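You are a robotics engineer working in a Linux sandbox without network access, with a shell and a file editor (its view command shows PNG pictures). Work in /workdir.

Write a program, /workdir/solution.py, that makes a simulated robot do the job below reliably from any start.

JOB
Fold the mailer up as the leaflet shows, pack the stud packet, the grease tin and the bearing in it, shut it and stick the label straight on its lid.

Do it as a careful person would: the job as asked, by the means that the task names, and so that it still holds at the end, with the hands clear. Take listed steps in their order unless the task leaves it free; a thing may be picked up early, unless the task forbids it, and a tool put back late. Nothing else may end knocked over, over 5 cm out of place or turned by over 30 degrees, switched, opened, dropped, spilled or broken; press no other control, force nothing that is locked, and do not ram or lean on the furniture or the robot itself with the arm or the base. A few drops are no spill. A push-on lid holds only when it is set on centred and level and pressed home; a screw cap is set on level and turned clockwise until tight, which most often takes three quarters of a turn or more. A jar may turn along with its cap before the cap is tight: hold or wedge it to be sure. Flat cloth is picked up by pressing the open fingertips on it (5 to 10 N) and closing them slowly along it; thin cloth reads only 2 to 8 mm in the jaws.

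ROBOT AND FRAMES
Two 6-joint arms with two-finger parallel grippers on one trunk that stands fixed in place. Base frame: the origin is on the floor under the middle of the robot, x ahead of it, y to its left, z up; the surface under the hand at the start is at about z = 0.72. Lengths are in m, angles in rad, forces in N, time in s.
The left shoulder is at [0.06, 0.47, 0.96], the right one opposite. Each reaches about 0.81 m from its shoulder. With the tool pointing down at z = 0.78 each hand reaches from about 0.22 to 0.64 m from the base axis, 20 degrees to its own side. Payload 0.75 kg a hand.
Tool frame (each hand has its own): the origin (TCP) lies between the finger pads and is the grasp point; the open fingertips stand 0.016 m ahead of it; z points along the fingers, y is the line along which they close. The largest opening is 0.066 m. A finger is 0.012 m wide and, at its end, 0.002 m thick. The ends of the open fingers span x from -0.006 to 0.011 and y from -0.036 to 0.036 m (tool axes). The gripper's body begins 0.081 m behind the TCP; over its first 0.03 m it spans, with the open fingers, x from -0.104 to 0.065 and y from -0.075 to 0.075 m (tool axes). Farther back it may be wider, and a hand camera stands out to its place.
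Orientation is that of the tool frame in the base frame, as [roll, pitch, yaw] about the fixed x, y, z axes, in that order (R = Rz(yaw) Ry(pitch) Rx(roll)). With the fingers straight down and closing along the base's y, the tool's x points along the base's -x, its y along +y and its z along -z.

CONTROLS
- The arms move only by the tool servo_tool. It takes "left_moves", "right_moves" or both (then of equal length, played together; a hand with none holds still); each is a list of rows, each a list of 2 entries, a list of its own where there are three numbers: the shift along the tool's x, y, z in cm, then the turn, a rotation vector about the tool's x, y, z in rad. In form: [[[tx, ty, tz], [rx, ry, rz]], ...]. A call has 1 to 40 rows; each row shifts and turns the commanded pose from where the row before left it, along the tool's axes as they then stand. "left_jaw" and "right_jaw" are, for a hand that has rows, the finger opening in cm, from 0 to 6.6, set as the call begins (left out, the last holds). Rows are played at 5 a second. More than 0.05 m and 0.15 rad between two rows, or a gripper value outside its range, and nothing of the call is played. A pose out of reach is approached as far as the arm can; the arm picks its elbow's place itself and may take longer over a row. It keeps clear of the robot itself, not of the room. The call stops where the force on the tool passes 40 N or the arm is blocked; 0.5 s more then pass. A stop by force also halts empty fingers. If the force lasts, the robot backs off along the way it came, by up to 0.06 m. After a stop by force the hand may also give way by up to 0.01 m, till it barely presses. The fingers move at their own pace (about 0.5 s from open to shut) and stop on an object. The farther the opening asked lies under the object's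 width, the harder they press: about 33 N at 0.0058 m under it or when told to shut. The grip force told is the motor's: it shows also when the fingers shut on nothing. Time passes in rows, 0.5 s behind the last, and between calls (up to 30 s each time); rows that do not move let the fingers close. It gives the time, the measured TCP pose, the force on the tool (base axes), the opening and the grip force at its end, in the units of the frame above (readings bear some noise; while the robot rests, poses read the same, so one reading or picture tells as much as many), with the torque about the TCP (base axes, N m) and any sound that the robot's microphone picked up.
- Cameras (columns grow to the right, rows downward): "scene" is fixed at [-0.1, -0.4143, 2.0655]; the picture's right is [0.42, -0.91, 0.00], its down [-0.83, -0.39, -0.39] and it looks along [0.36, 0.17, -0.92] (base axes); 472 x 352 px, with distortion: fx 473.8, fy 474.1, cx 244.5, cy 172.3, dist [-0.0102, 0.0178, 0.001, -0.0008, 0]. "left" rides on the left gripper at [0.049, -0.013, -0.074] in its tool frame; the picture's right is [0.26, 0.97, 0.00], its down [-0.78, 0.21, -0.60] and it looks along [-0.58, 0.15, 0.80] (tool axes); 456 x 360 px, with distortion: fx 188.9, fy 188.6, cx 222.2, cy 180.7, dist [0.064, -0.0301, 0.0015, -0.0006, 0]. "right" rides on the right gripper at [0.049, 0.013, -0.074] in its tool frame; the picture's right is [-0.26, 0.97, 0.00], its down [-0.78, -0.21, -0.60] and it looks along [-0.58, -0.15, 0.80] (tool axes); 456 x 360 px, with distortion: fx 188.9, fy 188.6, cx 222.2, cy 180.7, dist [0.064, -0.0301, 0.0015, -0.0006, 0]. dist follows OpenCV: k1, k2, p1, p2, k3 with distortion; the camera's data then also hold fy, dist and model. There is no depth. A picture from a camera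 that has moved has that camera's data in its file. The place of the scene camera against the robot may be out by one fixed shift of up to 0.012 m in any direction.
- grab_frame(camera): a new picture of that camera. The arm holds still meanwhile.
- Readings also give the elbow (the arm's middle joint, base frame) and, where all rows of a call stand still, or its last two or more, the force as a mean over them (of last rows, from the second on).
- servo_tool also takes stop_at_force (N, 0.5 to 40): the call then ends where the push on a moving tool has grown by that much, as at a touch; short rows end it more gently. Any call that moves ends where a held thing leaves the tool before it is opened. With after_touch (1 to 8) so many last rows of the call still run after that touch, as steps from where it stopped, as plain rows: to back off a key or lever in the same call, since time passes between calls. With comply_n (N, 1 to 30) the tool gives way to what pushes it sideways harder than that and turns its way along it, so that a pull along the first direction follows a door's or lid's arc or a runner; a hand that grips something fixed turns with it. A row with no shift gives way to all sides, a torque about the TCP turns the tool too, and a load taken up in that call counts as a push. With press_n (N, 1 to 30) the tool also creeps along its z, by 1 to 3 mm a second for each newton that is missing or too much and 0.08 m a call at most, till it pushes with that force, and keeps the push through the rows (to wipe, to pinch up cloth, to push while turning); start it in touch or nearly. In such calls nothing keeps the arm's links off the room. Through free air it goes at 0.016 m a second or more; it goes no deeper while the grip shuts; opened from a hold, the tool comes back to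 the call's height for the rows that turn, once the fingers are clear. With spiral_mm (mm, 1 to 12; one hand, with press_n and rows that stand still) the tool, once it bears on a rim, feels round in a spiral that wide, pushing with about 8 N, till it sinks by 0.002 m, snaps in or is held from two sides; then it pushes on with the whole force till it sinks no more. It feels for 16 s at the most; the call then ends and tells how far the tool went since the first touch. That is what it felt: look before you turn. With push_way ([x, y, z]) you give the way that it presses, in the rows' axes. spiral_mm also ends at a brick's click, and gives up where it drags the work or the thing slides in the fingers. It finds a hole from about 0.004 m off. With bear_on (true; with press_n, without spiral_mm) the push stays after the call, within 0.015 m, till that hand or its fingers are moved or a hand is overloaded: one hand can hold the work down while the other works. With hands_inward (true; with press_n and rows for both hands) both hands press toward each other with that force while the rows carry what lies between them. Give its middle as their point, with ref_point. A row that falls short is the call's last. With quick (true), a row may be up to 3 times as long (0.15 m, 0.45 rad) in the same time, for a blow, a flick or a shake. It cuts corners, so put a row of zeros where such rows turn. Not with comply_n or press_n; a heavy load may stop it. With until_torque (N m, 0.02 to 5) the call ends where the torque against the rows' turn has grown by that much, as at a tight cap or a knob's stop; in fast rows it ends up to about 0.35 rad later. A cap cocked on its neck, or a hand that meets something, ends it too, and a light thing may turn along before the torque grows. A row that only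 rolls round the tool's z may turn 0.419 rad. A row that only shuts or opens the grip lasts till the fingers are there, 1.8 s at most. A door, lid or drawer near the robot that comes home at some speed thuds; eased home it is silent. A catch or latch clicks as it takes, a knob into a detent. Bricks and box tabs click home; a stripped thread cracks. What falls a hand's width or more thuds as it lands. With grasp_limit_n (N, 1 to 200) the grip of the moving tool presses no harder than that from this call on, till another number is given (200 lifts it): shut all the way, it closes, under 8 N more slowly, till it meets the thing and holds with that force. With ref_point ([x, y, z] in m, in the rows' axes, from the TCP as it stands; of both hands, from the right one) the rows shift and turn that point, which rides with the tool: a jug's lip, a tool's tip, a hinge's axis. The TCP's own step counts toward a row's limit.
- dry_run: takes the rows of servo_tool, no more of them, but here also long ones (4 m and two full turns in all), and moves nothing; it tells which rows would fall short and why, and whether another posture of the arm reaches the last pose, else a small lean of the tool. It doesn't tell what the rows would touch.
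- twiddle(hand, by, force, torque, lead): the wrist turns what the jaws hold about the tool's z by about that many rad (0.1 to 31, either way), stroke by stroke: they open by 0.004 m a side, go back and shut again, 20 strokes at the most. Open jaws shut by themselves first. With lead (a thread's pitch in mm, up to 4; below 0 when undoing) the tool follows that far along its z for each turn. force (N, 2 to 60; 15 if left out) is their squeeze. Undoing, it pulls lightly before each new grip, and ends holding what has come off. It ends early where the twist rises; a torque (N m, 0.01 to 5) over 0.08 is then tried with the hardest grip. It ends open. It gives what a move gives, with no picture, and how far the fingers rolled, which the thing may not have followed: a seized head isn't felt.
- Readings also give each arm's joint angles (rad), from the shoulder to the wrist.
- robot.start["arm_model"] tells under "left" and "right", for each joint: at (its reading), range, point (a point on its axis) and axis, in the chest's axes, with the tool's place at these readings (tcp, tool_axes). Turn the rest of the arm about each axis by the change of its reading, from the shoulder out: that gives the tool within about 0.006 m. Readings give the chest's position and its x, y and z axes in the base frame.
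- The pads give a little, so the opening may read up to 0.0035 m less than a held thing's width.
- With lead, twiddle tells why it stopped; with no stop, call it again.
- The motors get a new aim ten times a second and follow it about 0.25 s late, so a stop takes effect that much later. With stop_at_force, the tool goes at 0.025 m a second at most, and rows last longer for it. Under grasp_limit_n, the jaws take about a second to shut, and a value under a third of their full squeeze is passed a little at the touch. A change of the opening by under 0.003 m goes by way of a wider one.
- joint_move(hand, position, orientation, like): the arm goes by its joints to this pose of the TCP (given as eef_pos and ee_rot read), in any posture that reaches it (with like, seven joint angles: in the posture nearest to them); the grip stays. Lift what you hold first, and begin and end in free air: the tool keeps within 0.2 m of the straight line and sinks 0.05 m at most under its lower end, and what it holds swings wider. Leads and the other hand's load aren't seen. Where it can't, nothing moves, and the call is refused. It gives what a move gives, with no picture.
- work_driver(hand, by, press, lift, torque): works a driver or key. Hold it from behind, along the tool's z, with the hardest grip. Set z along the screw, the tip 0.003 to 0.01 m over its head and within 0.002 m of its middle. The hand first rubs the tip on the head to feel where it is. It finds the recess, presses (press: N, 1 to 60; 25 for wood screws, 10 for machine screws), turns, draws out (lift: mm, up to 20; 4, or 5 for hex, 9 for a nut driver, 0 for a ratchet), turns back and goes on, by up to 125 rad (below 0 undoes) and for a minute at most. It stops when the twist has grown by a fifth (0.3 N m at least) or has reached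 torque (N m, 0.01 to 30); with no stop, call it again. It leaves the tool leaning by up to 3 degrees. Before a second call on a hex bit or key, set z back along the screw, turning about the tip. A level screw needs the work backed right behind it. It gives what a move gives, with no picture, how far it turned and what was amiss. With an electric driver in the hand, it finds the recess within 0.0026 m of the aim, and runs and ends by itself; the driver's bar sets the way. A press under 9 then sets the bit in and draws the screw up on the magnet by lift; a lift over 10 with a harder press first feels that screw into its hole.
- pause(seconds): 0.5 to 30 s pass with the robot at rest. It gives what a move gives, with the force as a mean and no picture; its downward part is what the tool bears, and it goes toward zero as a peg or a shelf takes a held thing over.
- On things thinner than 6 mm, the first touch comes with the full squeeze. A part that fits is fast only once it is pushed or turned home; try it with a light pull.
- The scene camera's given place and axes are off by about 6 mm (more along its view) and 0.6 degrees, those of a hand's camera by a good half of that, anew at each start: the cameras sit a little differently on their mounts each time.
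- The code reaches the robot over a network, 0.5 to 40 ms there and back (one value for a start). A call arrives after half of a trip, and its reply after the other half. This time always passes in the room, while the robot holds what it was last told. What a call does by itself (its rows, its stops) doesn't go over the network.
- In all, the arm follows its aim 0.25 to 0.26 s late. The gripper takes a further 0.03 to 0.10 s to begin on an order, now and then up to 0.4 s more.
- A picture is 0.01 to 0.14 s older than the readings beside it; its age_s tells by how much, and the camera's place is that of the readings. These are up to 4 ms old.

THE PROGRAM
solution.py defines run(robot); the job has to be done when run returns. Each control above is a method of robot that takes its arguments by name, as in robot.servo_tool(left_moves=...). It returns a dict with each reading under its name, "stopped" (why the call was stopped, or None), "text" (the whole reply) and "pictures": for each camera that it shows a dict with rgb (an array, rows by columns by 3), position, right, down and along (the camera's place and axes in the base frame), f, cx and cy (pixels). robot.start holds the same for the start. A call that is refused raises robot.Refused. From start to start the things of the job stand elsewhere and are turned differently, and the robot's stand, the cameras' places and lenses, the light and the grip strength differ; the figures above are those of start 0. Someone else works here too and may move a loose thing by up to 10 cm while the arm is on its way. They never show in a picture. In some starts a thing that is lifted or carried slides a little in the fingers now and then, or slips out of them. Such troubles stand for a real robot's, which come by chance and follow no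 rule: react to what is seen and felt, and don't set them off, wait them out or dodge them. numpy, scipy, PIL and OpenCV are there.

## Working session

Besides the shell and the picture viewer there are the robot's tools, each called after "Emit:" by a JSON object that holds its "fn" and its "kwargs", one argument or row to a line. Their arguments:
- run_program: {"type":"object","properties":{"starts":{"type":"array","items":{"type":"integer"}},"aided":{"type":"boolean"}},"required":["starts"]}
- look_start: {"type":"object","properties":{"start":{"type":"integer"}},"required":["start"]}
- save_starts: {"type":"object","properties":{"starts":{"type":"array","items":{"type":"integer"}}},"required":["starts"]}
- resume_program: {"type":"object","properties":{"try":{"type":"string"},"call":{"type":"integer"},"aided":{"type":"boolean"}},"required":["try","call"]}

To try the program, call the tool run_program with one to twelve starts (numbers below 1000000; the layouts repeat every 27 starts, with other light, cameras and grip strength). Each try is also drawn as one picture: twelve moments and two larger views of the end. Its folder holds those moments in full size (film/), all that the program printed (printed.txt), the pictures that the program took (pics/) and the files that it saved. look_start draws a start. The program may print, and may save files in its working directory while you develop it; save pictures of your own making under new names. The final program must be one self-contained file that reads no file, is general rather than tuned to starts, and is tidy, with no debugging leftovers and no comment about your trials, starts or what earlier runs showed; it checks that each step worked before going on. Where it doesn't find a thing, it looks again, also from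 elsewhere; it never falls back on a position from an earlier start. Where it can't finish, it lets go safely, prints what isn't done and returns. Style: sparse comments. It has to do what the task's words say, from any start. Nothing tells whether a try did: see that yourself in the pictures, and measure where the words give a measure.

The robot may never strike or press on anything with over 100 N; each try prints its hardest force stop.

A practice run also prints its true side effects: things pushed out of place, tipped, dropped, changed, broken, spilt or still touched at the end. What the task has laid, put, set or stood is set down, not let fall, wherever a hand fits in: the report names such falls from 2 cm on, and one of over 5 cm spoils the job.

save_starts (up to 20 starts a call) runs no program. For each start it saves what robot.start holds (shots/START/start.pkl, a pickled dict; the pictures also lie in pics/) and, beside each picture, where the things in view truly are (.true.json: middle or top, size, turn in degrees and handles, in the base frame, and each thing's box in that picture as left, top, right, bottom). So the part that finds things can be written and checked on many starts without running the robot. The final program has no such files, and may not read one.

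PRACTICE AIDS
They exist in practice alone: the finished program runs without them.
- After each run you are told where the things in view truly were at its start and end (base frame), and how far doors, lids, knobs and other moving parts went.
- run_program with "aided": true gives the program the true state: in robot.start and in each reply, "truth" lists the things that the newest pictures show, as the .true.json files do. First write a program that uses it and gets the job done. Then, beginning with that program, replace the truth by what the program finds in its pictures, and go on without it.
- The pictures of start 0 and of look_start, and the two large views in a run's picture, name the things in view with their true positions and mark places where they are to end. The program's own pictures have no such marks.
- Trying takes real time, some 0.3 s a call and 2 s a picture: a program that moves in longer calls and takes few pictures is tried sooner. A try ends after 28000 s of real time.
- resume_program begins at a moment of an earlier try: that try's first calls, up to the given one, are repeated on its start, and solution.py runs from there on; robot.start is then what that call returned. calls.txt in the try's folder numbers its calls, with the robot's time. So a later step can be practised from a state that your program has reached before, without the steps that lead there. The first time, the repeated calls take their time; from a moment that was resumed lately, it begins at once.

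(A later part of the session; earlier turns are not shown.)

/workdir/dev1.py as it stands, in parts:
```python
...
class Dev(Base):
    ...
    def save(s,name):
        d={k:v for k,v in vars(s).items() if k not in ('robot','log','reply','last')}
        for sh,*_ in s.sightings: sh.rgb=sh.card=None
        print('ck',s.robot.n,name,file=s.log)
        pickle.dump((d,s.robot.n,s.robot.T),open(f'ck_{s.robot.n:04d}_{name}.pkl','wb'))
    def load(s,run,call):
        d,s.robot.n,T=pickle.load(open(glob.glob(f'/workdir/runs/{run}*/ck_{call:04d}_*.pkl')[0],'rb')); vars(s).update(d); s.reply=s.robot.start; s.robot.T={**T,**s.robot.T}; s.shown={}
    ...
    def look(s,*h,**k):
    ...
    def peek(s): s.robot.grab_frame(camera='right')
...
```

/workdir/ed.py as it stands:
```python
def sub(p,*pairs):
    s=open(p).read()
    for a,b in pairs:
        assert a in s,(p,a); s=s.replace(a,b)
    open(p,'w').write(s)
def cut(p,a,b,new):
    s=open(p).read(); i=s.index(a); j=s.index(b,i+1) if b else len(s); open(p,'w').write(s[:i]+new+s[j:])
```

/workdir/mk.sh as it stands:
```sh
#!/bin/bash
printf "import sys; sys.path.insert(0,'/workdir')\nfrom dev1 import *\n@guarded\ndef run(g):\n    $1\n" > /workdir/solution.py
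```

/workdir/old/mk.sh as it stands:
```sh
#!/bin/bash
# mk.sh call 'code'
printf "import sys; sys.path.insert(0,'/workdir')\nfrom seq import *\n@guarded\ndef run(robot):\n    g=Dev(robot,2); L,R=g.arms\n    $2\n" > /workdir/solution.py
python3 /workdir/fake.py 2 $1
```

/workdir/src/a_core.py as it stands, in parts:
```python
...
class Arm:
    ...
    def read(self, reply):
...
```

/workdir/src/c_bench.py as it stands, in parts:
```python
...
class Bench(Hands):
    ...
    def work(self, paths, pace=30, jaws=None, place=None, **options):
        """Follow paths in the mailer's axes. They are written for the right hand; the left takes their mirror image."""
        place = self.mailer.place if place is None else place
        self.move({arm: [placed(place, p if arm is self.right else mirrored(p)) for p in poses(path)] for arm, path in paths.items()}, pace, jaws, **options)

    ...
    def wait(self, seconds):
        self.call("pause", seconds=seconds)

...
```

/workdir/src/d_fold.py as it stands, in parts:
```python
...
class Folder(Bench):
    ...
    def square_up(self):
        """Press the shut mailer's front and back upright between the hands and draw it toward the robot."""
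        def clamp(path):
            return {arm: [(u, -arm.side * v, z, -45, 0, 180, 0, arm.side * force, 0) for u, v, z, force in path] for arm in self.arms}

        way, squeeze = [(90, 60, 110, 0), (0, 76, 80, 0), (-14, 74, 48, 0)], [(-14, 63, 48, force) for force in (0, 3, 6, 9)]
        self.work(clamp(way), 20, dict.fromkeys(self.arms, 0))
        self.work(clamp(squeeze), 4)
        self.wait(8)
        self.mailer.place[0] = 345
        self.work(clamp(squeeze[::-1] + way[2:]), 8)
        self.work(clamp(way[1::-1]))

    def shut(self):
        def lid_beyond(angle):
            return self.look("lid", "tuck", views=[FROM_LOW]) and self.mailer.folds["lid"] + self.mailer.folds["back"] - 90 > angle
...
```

View /workdir/runs/087_start27/film.png

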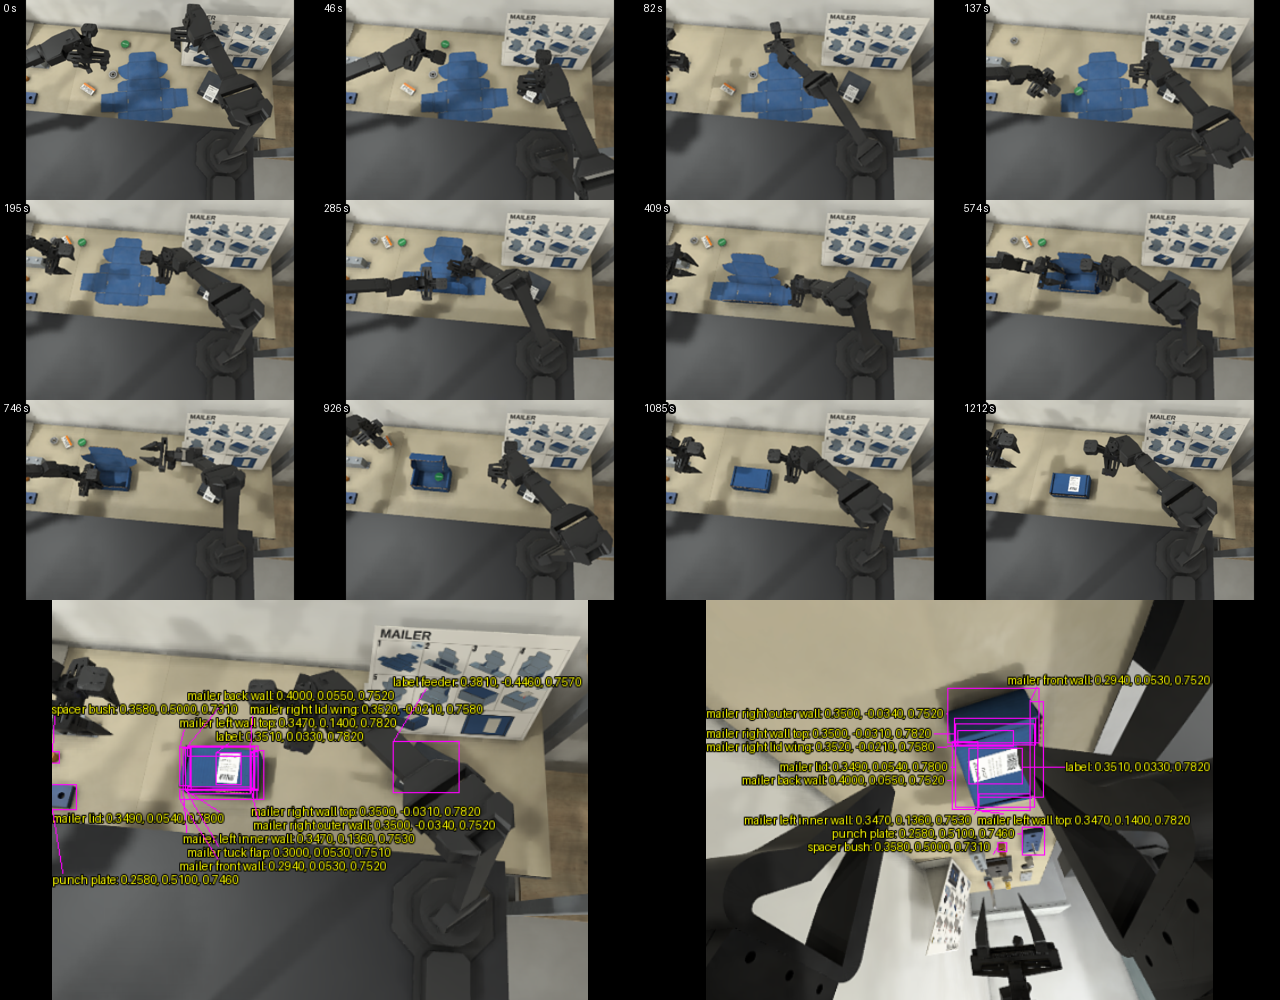

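```bash
cd /workdir && cat > inside.py <<'E'
"""inside.py RUN: last look into the open box and last look at the label of every try"""
import sys,glob,json,numpy as np
from PIL import Image,ImageDraw
dirs=sorted(glob.glob(f'runs/{sys.argv[1]}_*')); W,H=228,180; cols=6 if len(dirs)>10 else 5
out=Image.new('RGB',(W*cols,H*2*((len(dirs)-1)//cols+1)))
for i,d in enumerate(dirs):
    fs=sorted(glob.glob(d+'/pics/*_left.png')); M=[json.load(open(f[:-4]+'.json')) for f in fs]
    ins=[f for f,m in zip(fs,M) if m['along'][0]>.05 and abs(m['along'][1])<.3 and m['along'][2]<-.8 and .85<m['position'][2]<.95 and -.03<m['position'][1]<.13 or abs(m['along'][0])<.3 and m['along'][2]<-.93 and .88<m['position'][2]<.95 and -.03<m['position'][1]<.13 and .3<m['position'][0]<.38]
    for k,f in enumerate((ins[-1] if ins else fs[-1],fs[-1])):
        im=Image.open(f).convert('RGB').crop((76,40,380,280) if k==0 else (46,20,410,308)).resize((W,H)); ImageDraw.Draw(im).text((3,3),d.split('_')[1],fill='yellow'); out.paste(im,(W*(i%cols),H*(2*(i//cols)+k)))
out.save('v/inside.png')
E
python3 inside.py 087
```

```text
(no output)
```

View /workdir/v/inside.png

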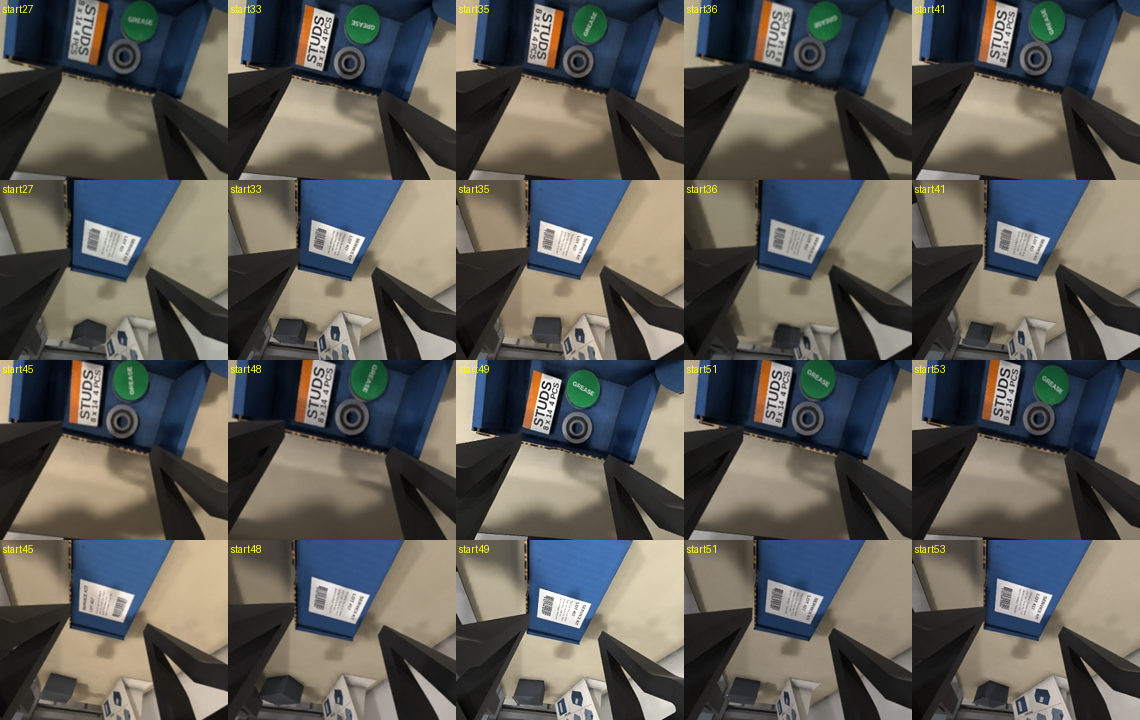

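```bash
cd /workdir && python3 - <<'E'
import re,glob
for d in sorted(glob.glob('runs/085_*')):
    L=open(d+'/log.txt').read().split('\n'); fw=bw=0; seq=[]
    if 'DONE' not in '\n'.join(L): continue
    for l in L:
        if m:=re.search(r' fw=(-?\d+)',l): fw=int(m[1])
        if m:=re.search(r' bw=(-?\d+)',l): bw=int(m[1])
        if 'click' in l: seq.append('C')
        if l.startswith('  packed') and seq[-1]!='P': seq.append('P')
        if l.startswith('look#') and fw>50 and (not seq or seq[-1]!=f'{fw}/{bw}'): seq.append(f'{fw}/{bw}')
    print(d[9:],*seq)
E
```

```text
start10 84/0 84/37 84/73 82/61 81/64 83/64 83/81 86/87 C 82/82 84/82 C 84/84 86/84 88/84 88/83 P 88/83 P 88/83 P 88/91 86/91
start12 84/0 84/36 84/73 81/68 84/68 84/84 86/88 C 84/84 87/84 C 87/84 89/84 89/85 P 87/85 P 87/85 P 87/91 85/91 87/91
start15 84/0 84/38 84/73 82/65 80/64 83/64 83/81 86/87 C 84/84 85/84 C 85/84 87/84 89/84 89/85 P 89/85 P 89/85 P 89/91 86/91 88/91
start16 83/0 84/0 84/37 84/74 82/62 81/64 81/80 86/86 C 82/82 C 82/82 86/82 88/82 88/83 88/84 P 88/84 P 88/84 P 88/84 P 88/84 P 88/91
start19 84/0 84/38 84/74 82/66 81/65 83/65 82/81 86/86 C 83/83 85/83 C 85/84 86/84 88/84 P 88/84 P 88/84 P 88/91 85/91 86/91
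start23 84/0 84/38 84/74 81/62 81/65 83/65 83/83 85/88 C 82/82 84/82 87/82 C 87/84 89/84 89/83 P 89/83 P 89/83 P 89/91
start25 84/0 84/38 84/73 82/63 81/81 86/87 C 82/82 84/82 C 84/82 86/82 88/84 P 88/84 P 88/84 P 88/91
start5 85/0 85/38 85/74 81/68 82/65 85/65 85/81 82/90 87/85 C 82/82 C 82/82 86/82 88/82 88/84 P 88/84 P 88/84 P 88/91
start7 82/0 82/39 82/75 80/61 79/65 79/78 86/86 C 82/82 83/82 C 83/83 87/83 88/83 88/84 88/83 P 88/83 P 88/83 P 88/91
```

```bash
cd /workdir && for s in 19 10; do f=runs/085_start$s/log.txt; n=$(grep -n "^look#" $f | tail -3 | head -1 | cut -d: -f1); tail -n +$n $f | grep -n "fw=\|^look\|label#" | cut -c1-170; echo; done; f=runs/085_start19/log.txt; n=$(grep -n "^look#" $f | tail -3 | head -1 | cut -d: -f1); tail -n +$n $f | head -9 | cut -c1-170
```

```text
1:look#587 t1055 (0.97) (376 54 -91) e(0 -1 0) l 88? tf 89? rwt 95/88 riw 85/88
4:#589 L(14 63 48) e(3 -3 5) F(1 11 -1) R(-14 -63 48) e(-1 4 3) F(5 -8 5) M(1 0 0) fw=89 
6:#591 L(14 74 48) e(1 -2 6) F(-4 -4 2) R(-14 -74 48) e(-1 1 -2) F(-4 3 -3) M(0 4 2) fw=86 gr(376 27 11 -123) be(329 26 11 57) st(346 78 11 0) 
12:look#600 t1085 (0.96) (349 54 -88) e(0 0 1) l 88? tf 80?
29:label#617 [ 5.1  3.  -7. ] la(24 3 81 -8)t24 [0.789, 0.812]
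41:label#629 [-0.4  0.7 -1.4] la(20 -1 62 0)t3 [0.78, 0.784]
62:label#650 [-0.9  0.5 -1.4] la(20 0 62 0)t3 [0.78, 0.784]
65:look#654 t1180 (0.95) (348 54 -88) e(0 0 1)

1:look#586 t1055 (0.97) (374 56 -91) e(0 -1 0) l 88? tf 90? rwt 94/88 riw 85/88
6:#590 L(14 74 48) e(-1 1 2) F(-3 -5 2) R(-14 -74 48) e(4 -2 -2) F(-4 2 -3) M(2 2 3) fw=86 gr(376 26 11 71) be(332 30 11 43) st(345 83 11 178) 
12:look#599 t1085 (0.96) (347 54 -88) e(0 -1 0) l 88? tf 87?
34:label#621 [-2.1 -2.5 -0.9] la(19 -3 75 -1)t24 [0.783, 0.807]
46:label#633 [-0.7  3.3 -1.2] la(21 2 62 0)t3 [0.78, 0.784]
67:label#654 [-1.   3.3 -1.1] la(21 3 62 -1)t3 [0.78, 0.784]
70:look#658 t1185 (0.98) (346 55 -88) e(0 -1 -1)

look#587 t1055 (0.97) (376 54 -91) e(0 -1 0) l 88? tf 89? rwt 95/88 riw 85/88
ck 587 look
#588 L(14 74 48) e(3 -1 5) F(-3 -4 2) R(-14 -74 48) e(-1 1 0) F(3 -2 3) M(-1 0 0) 
#589 L(14 63 48) e(3 -3 5) F(1 11 -1) R(-14 -63 48) e(-1 4 3) F(5 -8 5) M(1 0 0) fw=89 
#590 M(1 0 0) 
#591 L(14 74 48) e(1 -2 6) F(-4 -4 2) R(-14 -74 48) e(-1 1 -2) F(-4 3 -3) M(0 4 2) fw=86 gr(376 27 11 -123) be(329 26 11 57) st(346 78 11 0) 
#592 L(-90 60 110) e(1 -1 3) F(3 4 -2) R(90 -60 110) e(-1 1 -2) F(-3 1 -3) M(0 4 2) 
#593 L(-180 0 100) e(1 -1 2) F(1 -3 2) R(180 0 100) e(0 -2 -3) F(-1 1 1) M(0 4 2) 
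#594 L(-180 0 100) e(1 0 2) F(-1 -2 2) R(180 0 100) e(1 -2 -3) F(-1 0 2) M(0 4 2) 
```

```bash
cd /workdir && cat > exp1.py <<'E'
from dev1 import *
def test(self):
    def clamp(path):
        return {arm: [(u, -arm.side * v, z, -45, 0, 180, 0, arm.side * force, 0) for u, v, z, force in path] for arm in self.arms}
    way, squeeze = [(90, 60, 110, 0), (0, 76, 80, 0), (-14, 74, 48, 0)], [(-14, 63, 48, force) for force in (0, 3, 6, 9)]
    for x,out in ((345,way[2:]),(376,way[1:2]),(345,way[1:2])):
        self.work(clamp(way), 20, dict.fromkeys(self.arms, 0))
        self.work(clamp(squeeze), 4); self.peek()
        self.wait(8)
        self.mailer.place[0] = x
        for p in squeeze[::-1]+out: self.work(clamp([p]), 8); self.peek()
        self.work(clamp(way[1::-1])); self.look()
E
./mk.sh "g.load('085_start19',587); import exp1; exp1.test(g)"
```

```text
(no output)
```

Emit:
{"fn": "resume_program", "kwargs": {
  "try": "085_start19",
  "call": 587,
  "aided": true
}}

```text
start 19: the program ran to its end; ended at 1128 s after 57 calls; force stops 0; side effects: none; picture: runs/088_start19/film.png
truly, at the start (base frame, m): mailer middle [0.261, -0.099, 0.721], turned -85.0 degrees; stud packet middle [0.309, 0.208, 0.728], turned 60.0 degrees; mailer inside top [0.265, -0.099, 0.723], turned -85.0 degrees; grease tin middle [0.416, 0.288, 0.728], turned 113.0 degrees; bearing middle [0.429, 0.097, 0.728], turned 108.0 degrees; label middle [0.381, -0.372, 0.795], turned -126.0 degrees; mailer back wall middle [0.343, -0.093, 0.721], turned to -0.0 degrees (shut 90.0, open 0.0); mailer right back ear middle [0.35, -0.2, 0.721], turned to 0.0 degrees (shut 90.0, open 0.0); mailer right outer wall middle [0.27, -0.218, 0.721], turned to -0.0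 degrees (shut 90.0, open 0.0); mailer lid middle [0.423, -0.086, 0.721], turned to -0.0 degrees (shut 90.0, open 0.0); mailer right lid wing middle [0.431, -0.186, 0.721], turned to 0.0 degrees (shut 90.0, open 0.0); mailer right wall top middle [0.273, -0.252, 0.721], turned to -0.0 degrees (shut 90.0, open 0.0); mailer left inner wall middle [0.247, 0.086, 0.721], turned to -0.0 degrees (shut 90.0, open 0.0); mailer left back ear middle [0.333, 0.014, 0.721], turned to 0.0 degrees (shut 90.0, open 0.0); mailer front wall middle [0.18, -0.106, 0.721], turned to -0.0 degrees (shut 90.0, open 0.0); mailer left wall top middle [0.249, 0.053, 0.721], turned to -0.0 degrees (shut 90.0, open 0.0)
truly, at the end (base frame, m): label middle [0.381, -0.372, 0.795], turned -126.0 degrees; mailer right wall top middle [0.355, -0.04, 0.782], turned to 94.3 degrees (shut 90.0, open 0.0); mailer left wall top middle [0.339, 0.13, 0.783], turned to 89.5 degrees (shut 90.0, open 0.0); mailer right outer wall middle [0.355, -0.043, 0.752], turned to 89.6 degrees (shut 90.0, open 0.0); mailer right lid wing middle [0.356, -0.03, 0.758], turned to 94.8 degrees (shut 90.0, open 0.0); mailer right inner wall middle [0.355, -0.036, 0.752], turned to 85.0 degrees (shut 90.0, open 0.0); mailer left outer wall middle [0.339, 0.133, 0.752], turned to 89.5 degrees (shut 90.0, open 0.0); mailer left inner wall middle [0.34, 0.126, 0.753], turned to 89.9 degrees (shut 90.0, open 0.0); mailer left lid wing middle [0.342, 0.12, 0.758], turned to 94.8 degrees (shut 90.0, open 0.0); mailer lid middle [0.348, 0.045, 0.78], turned to 91.6 degrees (shut 90.0, open 0.0); mailer front wall middle [0.296, 0.04, 0.752], turned to 89.4 degrees (shut 90.0, open 0.0); mailer back wall middle [0.398, 0.05,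 0.752], turned to 91.0 degrees (shut 90.0, open 0.0); label feeder middle [0.418, -0.399, 0.757], turned -126.0 degrees; spacer bush middle [0.358, 0.5, 0.731], turned -90.0 degrees; punch plate middle [0.258, 0.51, 0.746], turned -90.0 degrees; staking punch middle [0.443, 0.528, 0.757], turned -90.0 degrees
truly, parts that move: mailer back wall turns from 90 (shut) to 0 (open) degrees: -0 at the start, -0.1 to 91.3 on the way, 91 at the end; mailer right back ear turns from 90 (shut) to 0 (open) degrees: 0 at the start, -4.3 to 162 on the way, 89.5 at the end; mailer right outer wall turns from 90 (shut) to 0 (open) degrees: -0 at the start, -4.3 to 90.6 on the way, 89.6 at the end; mailer lid turns from 90 (shut) to 0 (open) degrees: -0 at the start, -2.9 to 91.7 on the way, 91.6 at the end; mailer right lid wing turns from 90 (shut) to 0 (open) degrees: 0 at the start, -8.4 to 172 on the way, 94.8 at the end; mailer right wall top turns from 90 (shut) to 0 (open) degrees: -0 at the start, -0.9 to 98.3 on the way, 94.3 at the end; mailer left inner wall turns from 90 (shut) to 0 (open) degrees: -0 at the start, -0.1 to 109 on the way, 89.9 at the end; mailer left back ear turns from 90 (shut) to 0 (open) degrees: 0 at the start, -4.3 to 162.8 on the way, 89.5 at the end
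```

```bash
cd /workdir && grep -v "^#[0-9]* M([-0-9 ]*) $" $(ls -d runs/* | tail -1)/log.txt | cut -c1-120
```

```text
#588 L(14 74 48) e(2 -1 5) F(-3 -4 2) R(-14 -74 48) e(0 1 0) F(4 -1 3) M(-1 0 0) bw=91 fw=85 lbe=90 llw=95 l=91 rbe=90 r
#589 L(14 63 48) e(2 0 5) F(2 11 -1) R(-14 -63 48) e(-3 -1 3) F(2 -10 5) M(-1 2 0) fw=89 lwt=90 riw=85 
#592 L(14 63 48) e(0 2 6) F(3 11 -2) R(-14 -63 48) e(0 8 2) F(-4 -1 -1) M(0 5 3) liw=90 gr(376 27 11 -123) be(330 26 11 
#594 L(14 63 48) e(0 2 6) F(1 8 -1) R(-14 -63 48) e(0 8 2) F(-4 -1 -2) M(0 4 3) 
#596 L(14 63 48) e(0 1 6) F(0 5 0) R(-14 -63 48) e(1 7 2) F(-3 2 0) M(0 4 3) 
#598 L(14 63 48) e(1 1 6) F(0 3 -2) R(-14 -63 48) e(-1 3 2) F(-3 1 -2) M(0 3 3) 
#600 L(14 74 48) e(2 -2 5) F(-3 -5 2) R(-14 -74 48) e(1 0 -4) F(-5 3 -4) M(0 3 3) 
#602 L(-90 60 110) e(1 -2 4) F(2 4 -2) R(90 -60 110) e(-1 -1 -2) F(-5 3 -3) M(0 3 3) low=90 row=90 
#603 L(-190 0 150) e(1 0 5) F(2 4 -2) R(190 0 150) e(0 -1 0) F(0 0 -2) M(0 3 3) 
#604 L(-190 0 150) e(1 -1 5) F(1 5 -2) R(190 0 150) e(0 -1 0) F(-1 0 -3) M(0 3 3) 
look#606 t1079 (0.98) (348 53 -88) e(0 0 0)
ck 606 look
#607 L(14 74 48) e(2 -1 5) F(-4 -3 2) R(-14 -74 48) e(1 1 0) F(4 -2 1) M(0 0 0) 
#608 L(14 63 48) e(1 0 5) F(1 10 0) R(-14 -63 48) e(-3 -2 1) F(5 -11 4) M(-1 2 0) 
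#611 L(14 63 48) e(5 -7 6) F(-4 0 5) R(-14 -63 48) e(-2 1 4) F(5 -10 4) M(0 -4 -1) gr(397 25 11 -125) be(351 25 11 56) s
#613 L(14 63 48) e(5 -6 6) F(-2 0 3) R(-14 -63 48) e(-2 1 4) F(4 -7 4) M(0 -4 -1) 
#615 L(14 63 48) e(5 -6 6) F(-1 -2 3) R(-14 -63 48) e(-2 2 3) F(3 -5 4) M(0 -3 -1) 
#617 L(14 63 48) e(1 -2 5) F(-3 -5 2) R(-14 -63 48) e(-2 2 3) F(2 -2 4) M(0 -3 -1) 
#619 L(0 76 80) e(2 -2 3) F(1 -1 -2) R(0 -76 80) e(0 0 -2) F(-3 3 -4) M(2 -5 0) 
#621 L(-90 60 110) e(1 0 2) F(2 5 -2) R(90 -60 110) e(0 0 -2) F(-3 3 -3) M(2 -5 0) 
#622 L(-190 0 150) e(1 0 4) F(1 4 -1) R(190 0 150) e(1 0 -1) F(0 -1 -3) M(2 -5 0) 
#623 L(-190 0 150) e(1 0 4) F(1 4 -2) R(190 0 150) e(1 0 -1) F(-1 -1 -2) M(2 -5 0) 
look#625 t1104 (0.98) (371 50 -88) e(0 -1 0)
ck 625 look
#626 L(14 74 48) e(2 -2 6) F(-3 -4 1) R(-14 -74 48) e(0 2 0) F(4 -2 3) M(-1 0 0) 
#627 L(14 63 48) e(0 0 5) F(3 11 -1) R(-14 -63 48) e(-3 -2 2) F(3 -10 5) M(-1 1 0) 
#630 L(14 63 48) e(-1 2 6) F(3 12 -2) R(-14 -63 48) e(1 8 3) F(-5 -2 -2) M(0 5 3) gr(376 24 11 -120) be(329 20 11 60) st
#632 L(14 63 48) e(-1 1 6) F(1 8 -1) R(-14 -63 48) e(1 8 3) F(-3 -1 -2) M(0 4 3) 
#634 L(14 63 48) e(0 0 6) F(1 5 -1) R(-14 -63 48) e(1 6 2) F(-1 0 1) M(1 3 3) 
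#636 L(14 63 48) e(0 0 6) F(1 2 -3) R(-14 -63 48) e(-1 1 2) F(-2 1 -2) M(1 3 3) 
#638 L(0 76 80) e(0 -3 1) F(0 0 -3) R(0 -76 80) e(-1 1 -3) F(-3 3 -3) M(1 2 3) 
#640 L(-90 60 110) e(0 0 4) F(3 4 -4) R(90 -60 110) e(-1 0 -2) F(-4 2 -2) M(1 2 3) 
#641 L(-190 0 150) e(1 0 5) F(2 5 -2) R(190 0 150) e(-1 0 -1) F(-1 1 -3) M(1 2 3) 
#642 L(-190 0 150) e(1 0 5) F(2 3 -1) R(190 0 150) e(-1 0 -1) F(-1 -1 -2) M(1 2 3) 
look#644 t1128 (0.98) (347 48 -85) e(0 0 0)
ck 644 look
```

```bash
cd /workdir && python3 - <<'E'
from ed import *
sub('src/d_fold.py',('''        self.wait(8)
        self.mailer.place[0] = 345
        self.work(clamp(squeeze[::-1] + way[2:]), 8)
        self.work(clamp(way[1::-1]))
''','''        self.mailer.place[0] = 345
        self.work(clamp(squeeze[-1:]), 8)
        self.work(clamp(squeeze[1:]))
        self.wait(8)
        self.work(clamp(squeeze[::-1] + way[1::-1]), 10)
'''),('''Press the shut mailer's front and back upright between the hands and draw it toward the robot.''','''Draw the shut mailer toward the robot between the hands and press its front and back upright.'''))
E
cat src/b_sight.py
```

```text
from a_core import *


def unit(vectors):
    return vectors / (np.linalg.norm(vectors, axis=-1, keepdims=True) + 1e-9)


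def grid(xs, ys, z=0):
    x, y = np.meshgrid(xs, ys, indexing="ij")
    return np.dstack([x, y, np.full(x.shape, z)]).astype(float)


class Shot:
    """A picture, scaled so that the table reads (1, 1, 1), with the joint readings it was taken at."""

    def __init__(self, picture, arm=None):
        self.rgb = picture["rgb"].astype(np.float32)
        self.focal = np.array([picture["f"], picture.get("fy", picture["f"])])
        self.centre = np.array([picture["cx"], picture["cy"]])
        self.dist = np.array(picture.get("dist", np.zeros(5)), float)
        self.arm = arm
        self.given = camera_frame(picture)
        if arm:
            self.q = arm.solve(self.given @ inverse(arm.mount), arm.q, 0 * SPREAD)[0]
        table = self.rgb[self.cover([grid(np.linspace(200, 630, 9), np.linspace(-550, 450, 19))]) > 0]
        table = table[table[:, 0] > 1.04 * table[:, 2]]
        self.rgb /= np.median(table[table[:, 0] > 0.65 * np.percentile(table[:, 0], 95)], 0) if len(table) > 500 else (160, 150, 125)
        card, other = card_or_other(self.rgb)[1:]
        self.card = card.astype(np.float32) - other

    def camera(self, errors=None):
        if not self.arm:
            return self.given
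        errors = self.arm.errors if errors is None else errors
        return self.arm.tool(self.q, errors) @ nudge(errors[13:]) @ self.arm.mount

    def project(self, points, camera=None):
        x, y, z = np.moveaxis(carry(inverse(self.camera() if camera is None else camera), points), -1, 0)
        x, y = x / np.maximum(z, 1), y / np.maximum(z, 1)
        k1, k2, p1, p2, k3 = self.dist
        r = np.minimum(x * x + y * y, 2.7)
        k = 1 + r * (k1 + r * (k2 + r * k3)) + 2 * np.clip(p1 * y + p2 * x, -0.1, 0.1)
        return np.stack([x * k + p2 * r, y * k + p1 * r], -1) * self.focal + self.centre

    def cover(self, bodies, camera=None):
        """The pixels that these convex bodies cover."""
        camera = self.camera() if camera is None else camera
        mask = np.zeros(self.rgb.shape[:2], np.float32)
        for body in bodies:
            pixels = self.project(body.reshape(-1, 3), camera)
            cv2.fillConvexPoly(mask, cv2.convexHull(np.int32(8 * pixels)), 1, shift=3)
        return mask

    def edges(self, pixels, normals, width, classify):
        """Search along each normal for the edge that classify(colours) = (level, inside, outside) describes."""
        steps = np.arange(-width - 5, width + 5.1, 0.5)
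        level, inside, outside = classify(sample(self.rgb, pixels[:, None] + normals[:, None] * steps[:, None]))
        slope = gaussian_filter1d(level, 1.5, axis=1, order=1)
        fits = (np.roll(inside, 5, 1) | np.roll(inside, 10, 1)) & np.roll(outside, -5, 1) & (np.abs(steps) <= width)
        rows, best = np.arange(len(pixels)), np.argmax(slope * fits, 1).clip(1)
        before, peak, after = (slope[rows, best + k] for k in (-1, 0, 1))
        found = fits[rows, best] & (peak > 0.015) & (peak >= before) & (peak >= after)
        offset = steps[best] + found * (before - after) / 4 / np.minimum(before - 2 * peak + after, -1e-9)
        return found, pixels + normals * offset[:, None]


def sample(image, pixels):
    rows = np.float32(pixels.reshape(len(pixels), -1, 2).clip(-9, 9999))
    return cv2.remap(image, rows, None, cv2.INTER_LINEAR).reshape(pixels.shape[:-1] + image.shape[2:])


def card_or_other(colours):
    red, blue = colours[..., 0], colours[..., 2]
    return red, blue > 1.9 * red + 0.05, (blue < 1.5 * red) & (red > 0.5)


def outline_points(corners, step):
    """Points along an outline and the way that it runs at each."""
    points, ways = [], []
    for a, b in zip(corners, np.roll(corners, -1, 0)):
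        length = np.linalg.norm(b - a)
        count = int(length / step)
        points += [a + (b - a) * (k + 0.5) / count for k in range(count)]
        ways += [(b - a) / length] * count
    return np.array(points), np.array(ways)


class Panel:
    """A convex piece of the blank; its first two corners lie on its hinge."""

    def __init__(self, parent, corners, flip=(1, 1)):
        self.parent = parent
        self.corners = np.c_[np.array(corners) * flip, np.full(len(corners), 1.5)]
        self.axis = unit(self.corners[1] - self.corners[0]) * np.prod(flip)
        self.body = np.r_[self.corners - 1.5 * Z, self.corners + 1.5 * Z]
        self.points, self.ways = outline_points(self.corners, 5)


def blank():
    def strip(near, far, half, far_half):
        return [(near, half), (near, -half), (far, -far_half), (far, far_half)]

    ear = [(85, 110), (85, 55), (131, 55), (131, 94), (107.4, 107.5)]
    wing = [(77, 204), (77, 114), (90, 116.8), (102.8, 125), (116.5, 139.2), (128, 156), (128, 185.6)]
    tuck = [(71.6, 212.7), (71.5, 247.4), (65.7, 259), (53.3, 265)]
    panels = {
        "base": Panel(None, strip(-88.2, 88.2, 51.5, 51.5)),
        "front": Panel("base", [(-85, 51.5), (85, 51.5), (85, 111.5), (-85, 111.5)], (1, -1)),
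        "back": Panel("base", [(-85, 51.5), (85, 51.5), (85, 112.4), (-85, 112.4)]),
        "lid": Panel("back", [(-77, 112.4), (77, 112.4), (77, 212.7), (-77, 212.7)]),
        "tuck": Panel("lid", [(-71.6, 212.7)] + tuck + [(-u, v) for u, v in tuck[:0:-1]]),
    }
    for side in (1, -1):
        panels["front ear", side] = Panel("front", ear, (side, -1))
        panels["back ear", side] = Panel("back", ear, (side, 1))
        panels["wing", side] = Panel("lid", wing, (side, 1))
        panels["outer", side] = Panel("base", strip(88.2, 149.3, 52.3, 52.3), (side, 1))
        panels["top", side] = Panel(("outer", side), strip(149.3, 156.1, 48.4, 48.1), (side, 1))
        panels["inner", side] = Panel(("top", side), strip(156.1, 215, 48.1, 45), (side, 1))
    return panels


PANELS = blank()


class Mailer:
    """Where the mailer lies and how far each hinge is folded."""

    def __init__(self, place):
        self.place = np.array(place, float)
        self.folds = dict.fromkeys(PANELS, 0.0)
        self.fixed = set()

    def fix(self, folds):
        self.folds.update(folds)
        self.fixed |= set(folds)

    def lifted(self, name):
        return dict(zip(PANELS, self.bodies()))[name][:, 2].max() > 9.5

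    def frames(self, place=None, folds=()):
        folds = {**self.folds, **dict(folds)}
        frames = {None: flat(*(self.place if place is None else place))}
        for name, panel in PANELS.items():
            frames[name] = frames[panel.parent] @ swing(panel.corners[0], panel.axis, folds[name])
        return np.array([frames[name] for name in PANELS])

    def bodies(self, folds=()):
        return [carry(a, panel.body) for a, panel in zip(self.frames(folds=folds), PANELS.values())]

    def locate(self, shots):
        """Find the flat blank anywhere on the table, with some slack for each picture."""
        step, rim, best = 8, 40, -np.inf
        table = grid(range(-100, 800, step), range(-700, 500, step))
        maps = [sample(shot.card, shot.project(table)) for shot in shots]
        for yaw in range(-180, 180, 6):
            shape = np.zeros((2 * rim + 1,) * 2, np.float32)
            for panel in PANELS.values():
                cv2.fillConvexPoly(shape, np.int32(carry(flat(0, 0, yaw), panel.corners)[:, 1::-1] / step + rim + 0.5), 1)
            shape = 2 * shape - cv2.dilate(shape, np.ones((13, 13)))
            scores = [cv2.filter2D(seen, -1, shape, borderType=cv2.BORDER_CONSTANT) for seen in maps]
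            scores = sum(cv2.dilate(score, np.ones((9, 9))) + score / 10 for score in scores)
            if scores.max() > best:
                best, self.place = scores.max(), table.reshape(-1, 3)[scores.argmax()] + yaw * Z

    def hunt(self, shots, span, angle, step=8):
        """Try places all round and take the one at which the most card is seen."""
        inner = [carry(a, panel.points[::5] * 0.85 + panel.corners.mean(0) * 0.15) for a, panel in zip(self.frames((0, 0, 0)), PANELS.values())]
        shifts = grid(*[np.arange(-span, span + 1, step)] * 2).reshape(-1, 1, 3)
        best = -np.inf
        x, y, middle = self.place
        for yaw in middle + np.arange(-angle, angle + 1, step / 2):
            points = carry(flat(x, y, yaw), np.vstack(inner)) + shifts
            scores = sum(sample(shot.card, shot.project(points)).sum(1) for shot in shots) - np.abs(shifts).sum((1, 2)) / 100
            if scores.max() > best:
                best, self.place = scores.max(), shifts[scores.argmax(), 0] + (x, y, yaw)

    def gauge(self, shots, options):
        """Of these sets of hinge angles, take the one that suits the card in the pictures best."""
        def score(folds):
            bodies = self.bodies(folds)
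            return sum((shot.card * shot.cover(bodies)).sum() for shot in shots) - sum(abs(folds[name] - self.folds[name]) for name in folds)
        self.folds.update(max(options, key=score))

    def outline(self, shot, camera, width):
        """The silhouette as (panel, point, pixel at which it is seen, normal), and how much of it was missed."""
        mask, parts = shot.cover(self.bodies(), camera), []
        for index, (a, panel) in enumerate(zip(self.frames(), PANELS.values())):
            eye = inverse(a) @ camera
            pixels = shot.project(panel.points, eye)
            normals = unit(shot.project(panel.points + panel.ways, eye) - pixels)[:, ::-1] * (1, -1)
            normals *= np.sign(((pixels - shot.project(panel.points * 0.9 + panel.corners.mean(0) * 0.1, eye)) * normals).sum(1))[:, None]
            points = panel.points + 1.5 * Z * np.sign(((shot.project(panel.points + Z, eye) - pixels) * normals).sum(1))[:, None]
            parts.append((np.full(len(points), index), points, shot.project(points, eye), normals))
        panels, points, pixels, normals = map(np.concatenate, zip(*parts))
        free = (sample(mask, pixels + 2.5 * normals) + sample(mask, pixels + 5 * normals)) == 0
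        found, seen = shot.edges(pixels, normals, width, card_or_other)
        missed = free & ~found & (sample(shot.card, pixels + 5 * normals) * sample(shot.card, pixels - 5 * normals) > 0.5)
        return [part[free & found] for part in (panels, points, seen, normals)], missed.sum()

    def fit(self, shots, names):
        """Refine the place and the hinges named. Tells the share of the silhouette that agrees."""
        guess = state = np.r_[self.place, [self.folds[name] for name in names]]
        spread = np.r_[20, 20, 10, [10] * len(names)]
        cameras = [shot.camera() for shot in shots]

        def misfit(state):
            frames = self.frames(state[:3], zip(names, state[3:]))
            return np.concatenate([offsets(shot, camera, frames, seen) for shot, camera, (seen, _) in zip(shots, cameras, outlines)])

        for width in (14, 9, 5, 3):
            outlines = [self.outline(shot, camera, width) for shot, camera in zip(shots, cameras)]
            state = least_squares(lambda s: np.r_[softened(misfit(s), width / 4), 3 * (s - guess) / spread], state, max_nfev=8).x
            self.place = state[:3]
            self.folds.update(zip(names, state[3:]))
        misses = np.abs(misfit(state))
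        return np.sum(misses < 2) / (len(misses) + sum(missed for _, missed in outlines) + 10)

    def sighting(self, shot, widths):
        """Where the camera stood against the mailer and a weight for it, or None where the outline doesn't fit."""
        first, frames, change = shot.camera(), self.frames(), np.zeros(6)
        spread = np.repeat([30, 0.1], 3)
        for width in widths:
            seen, missed = self.outline(shot, first @ nudge(change), width)
            fit = least_squares(lambda c: np.r_[softened(offsets(shot, first @ nudge(c), frames, seen), max(0.4, width / 6)), c / spread], change, x_scale=spread, max_nfev=15)
            change = fit.x
        camera = first @ nudge(change)
        good = np.sum(np.abs(offsets(shot, camera, frames, seen)) < 1)
        if good < max(60, 0.75 * (len(seen[0]) + missed)):
            return None
        doubt = np.linalg.inv(fit.jac.T @ fit.jac) + np.diag(np.repeat([0.3, 0.001], 3) ** 2)
        return inverse(flat(*self.place)) @ camera, np.linalg.cholesky(np.linalg.inv(doubt)).T


def offsets(shot, camera, frames, outline):
    panels, points, seen, normals = outline
    world = np.einsum("nij,nj->ni", frames[panels, :3, :3], points) + frames[panels, :3, 3]
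    return ((shot.project(world, camera) - seen) * normals).sum(1)


def softened(misses, scale):
    return np.sign(misses) * scale * np.sqrt(np.log1p((misses / scale) ** 2))


def green(colours):
    over_red, under_blue = np.moveaxis(np.diff(colours), -1, 0)
    return (over_red > np.minimum(0.03 + colours[..., 0] / 4, 0.12)) & (over_red > under_blue)


def orange(colours):
    return colours[..., 0] > 1.6 * colours[..., 2] + 0.08


def white(colours):
    red, blue = colours[..., 0], colours[..., 2]
    return cv2.morphologyEx(np.uint8((blue > 1.08 * red) & (blue < 1.5 * red) & (blue > 0.62)), cv2.MORPH_CLOSE, np.ones((5, 5)))


def slate(colours):
    red, blue = colours[..., 0], colours[..., 2]
    return (blue > 1.2 * red) & (blue < 2.2 * red) & (red < 0.62 * cv2.dilate(red, np.ones((45, 45))))


def grooves(colours):
    return cv2.morphologyEx(np.log(colours.sum(-1) + 0.2), cv2.MORPH_BLACKHAT, np.ones((5, 5))) > 0.13


def patch(u, v, half_u, half_v):
    return (np.abs(u) < half_u) & (np.abs(v) < half_v)


def ring(u, v, inner, outer):
    return (np.hypot(u, v) >= inner) & (np.hypot(u, v) < outer)


# How each thing looks from above: a feature, where it shows and where it doesn't.
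LOOKS = {
    "grease tin": lambda u, v: [(green, ring(u, v, 0, 22.5), ring(u, v, 23, 29))],
    "bearing": lambda u, v: [(grooves, ring(u, v, 11, 14), ring(u, v, 15.5, 19))],
    "stud packet": lambda u, v: [(orange, patch(u, v - 13.5, 35, 4.5), patch(u, v - 13.5, 42, 11)), (white, patch(u, v + 4, 32, 10), patch(u, v - 30, 32, 8))],
    "label": lambda u, v: [(white, patch(u, v, 25, 37.5), patch(u, v + 34, 34, 12)), (slate, patch(u, v - 35, 50, 43), patch(u, v - 12, 25, 25))],
    "peeled label": lambda u, v: [(white, patch(u, v, 25, 37.5), patch(u, v, 36, 52))],
}
YAWS = {"stud packet": range(0, 360, 4), "label": range(-270, 90, 6), "peeled label": range(-30, 31, 3)}


def spot(shot, name, xs, ys, plane):
    """How well the thing shows within these bounds on a plane, from 0 to 1, and its (x, y, yaw)."""
    step, rim = 1.5, 64
    points = grid(*[np.arange(low - rim * step, high + rim * step, step) for low, high in (xs, ys)])
    colours = sample(shot.rgb, shot.project(carry(plane, points)))
    around = grid(*[step * np.arange(-rim, rim + 1)] * 2)
    features = {feature: np.float32(feature(colours)) for feature, *_ in LOOKS[name](0, 0)}
    best = -1, None
    for yaw in YAWS.get(name, [0]):
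        scores = 1
        for feature, shows, hides in LOOKS[name](around[..., :2] @ heading(yaw), around[..., :2] @ heading(yaw + 90)):
            shows, hides = (shows & ~hides, hides) if shows.sum() > hides.sum() and not (hides & ~shows).any() else (shows, hides & ~shows)
            match = cv2.filter2D(features[feature], -1, np.float32(shows / shows.sum() - hides / hides.sum()))
            scores = scores * match[rim:-rim, rim:-rim].clip(0) ** (1 / len(features))
        if scores.max() > best[0]:
            best = scores.max(), np.r_[points[rim:-rim, rim:-rim].reshape(-1, 3)[scores.argmax(), :2], yaw]
    return best


def fit_label(shot, place, plane):
    """The label's place and height over a plane by its outline, and the share of that outline which was seen."""
    camera = inverse(plane) @ shot.camera()
    points, ways = outline_points(np.array([(-25, -37.5, 0), (25, -37.5, 0), (25, 37.5, 0), (-25, 37.5, 0)]), 2.5)

    def pixels(state, points):
        return shot.project(carry(flat(*state[:3]), points) + state[3] * Z, camera)

    def classify(colours):
        blue = colours[..., 2]
        return -blue - colours[..., 0] / 2, (blue > 0.6) & (blue > 1.05 * colours[..., 0]), blue > 0.25

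    state = guess = np.r_[place, 0]
    for width in (10, 6, 3, 2):
        at = pixels(state, points)
        normals = unit(pixels(state, points + ways) - at)[:, ::-1] * (-1, 1)
        found, seen = shot.edges(at, normals, width, classify)
        fit = least_squares(lambda s: np.r_[((pixels(s, points) - seen) * normals)[found].sum(1), (s - guess) / 20], state, loss="cauchy", f_scale=width / 6)
        state = fit.x
    return state[:3], state[3], np.sum(np.abs(fit.fun[:-4]) < 0.7) / len(points)


def stand_edge(shots):
    """The x at which the front edge of the robot's own stand is seen."""
    def classify(colours):
        red, blue = colours[..., 0], colours[..., 2]
        return -np.log(red + blue + 0.1), (blue > 1.1 * red) & (blue < 1.7 * red), blue < 0.5

    points, xs = grid([STAND_X], np.arange(-330, 331, 10), STAND_Z)[0], [STAND_X]
    for shot in shots:
        if 40 < shot.camera()[0, 3] - STAND_X < 2.2 * (shot.camera()[2, 3] - STAND_Z):
            at = shot.project(points)
            normals = unit(shot.project(points + V) - at)[:, ::-1] * (-1, 1)
            found, seen = shot.edges(at, normals, 16, classify)
            xs += list(STAND_X + ((seen - at) * normals).sum(1)[found] / ((shot.project(points + U) - at) * normals).sum(1)[found])
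    return np.median(xs)
```

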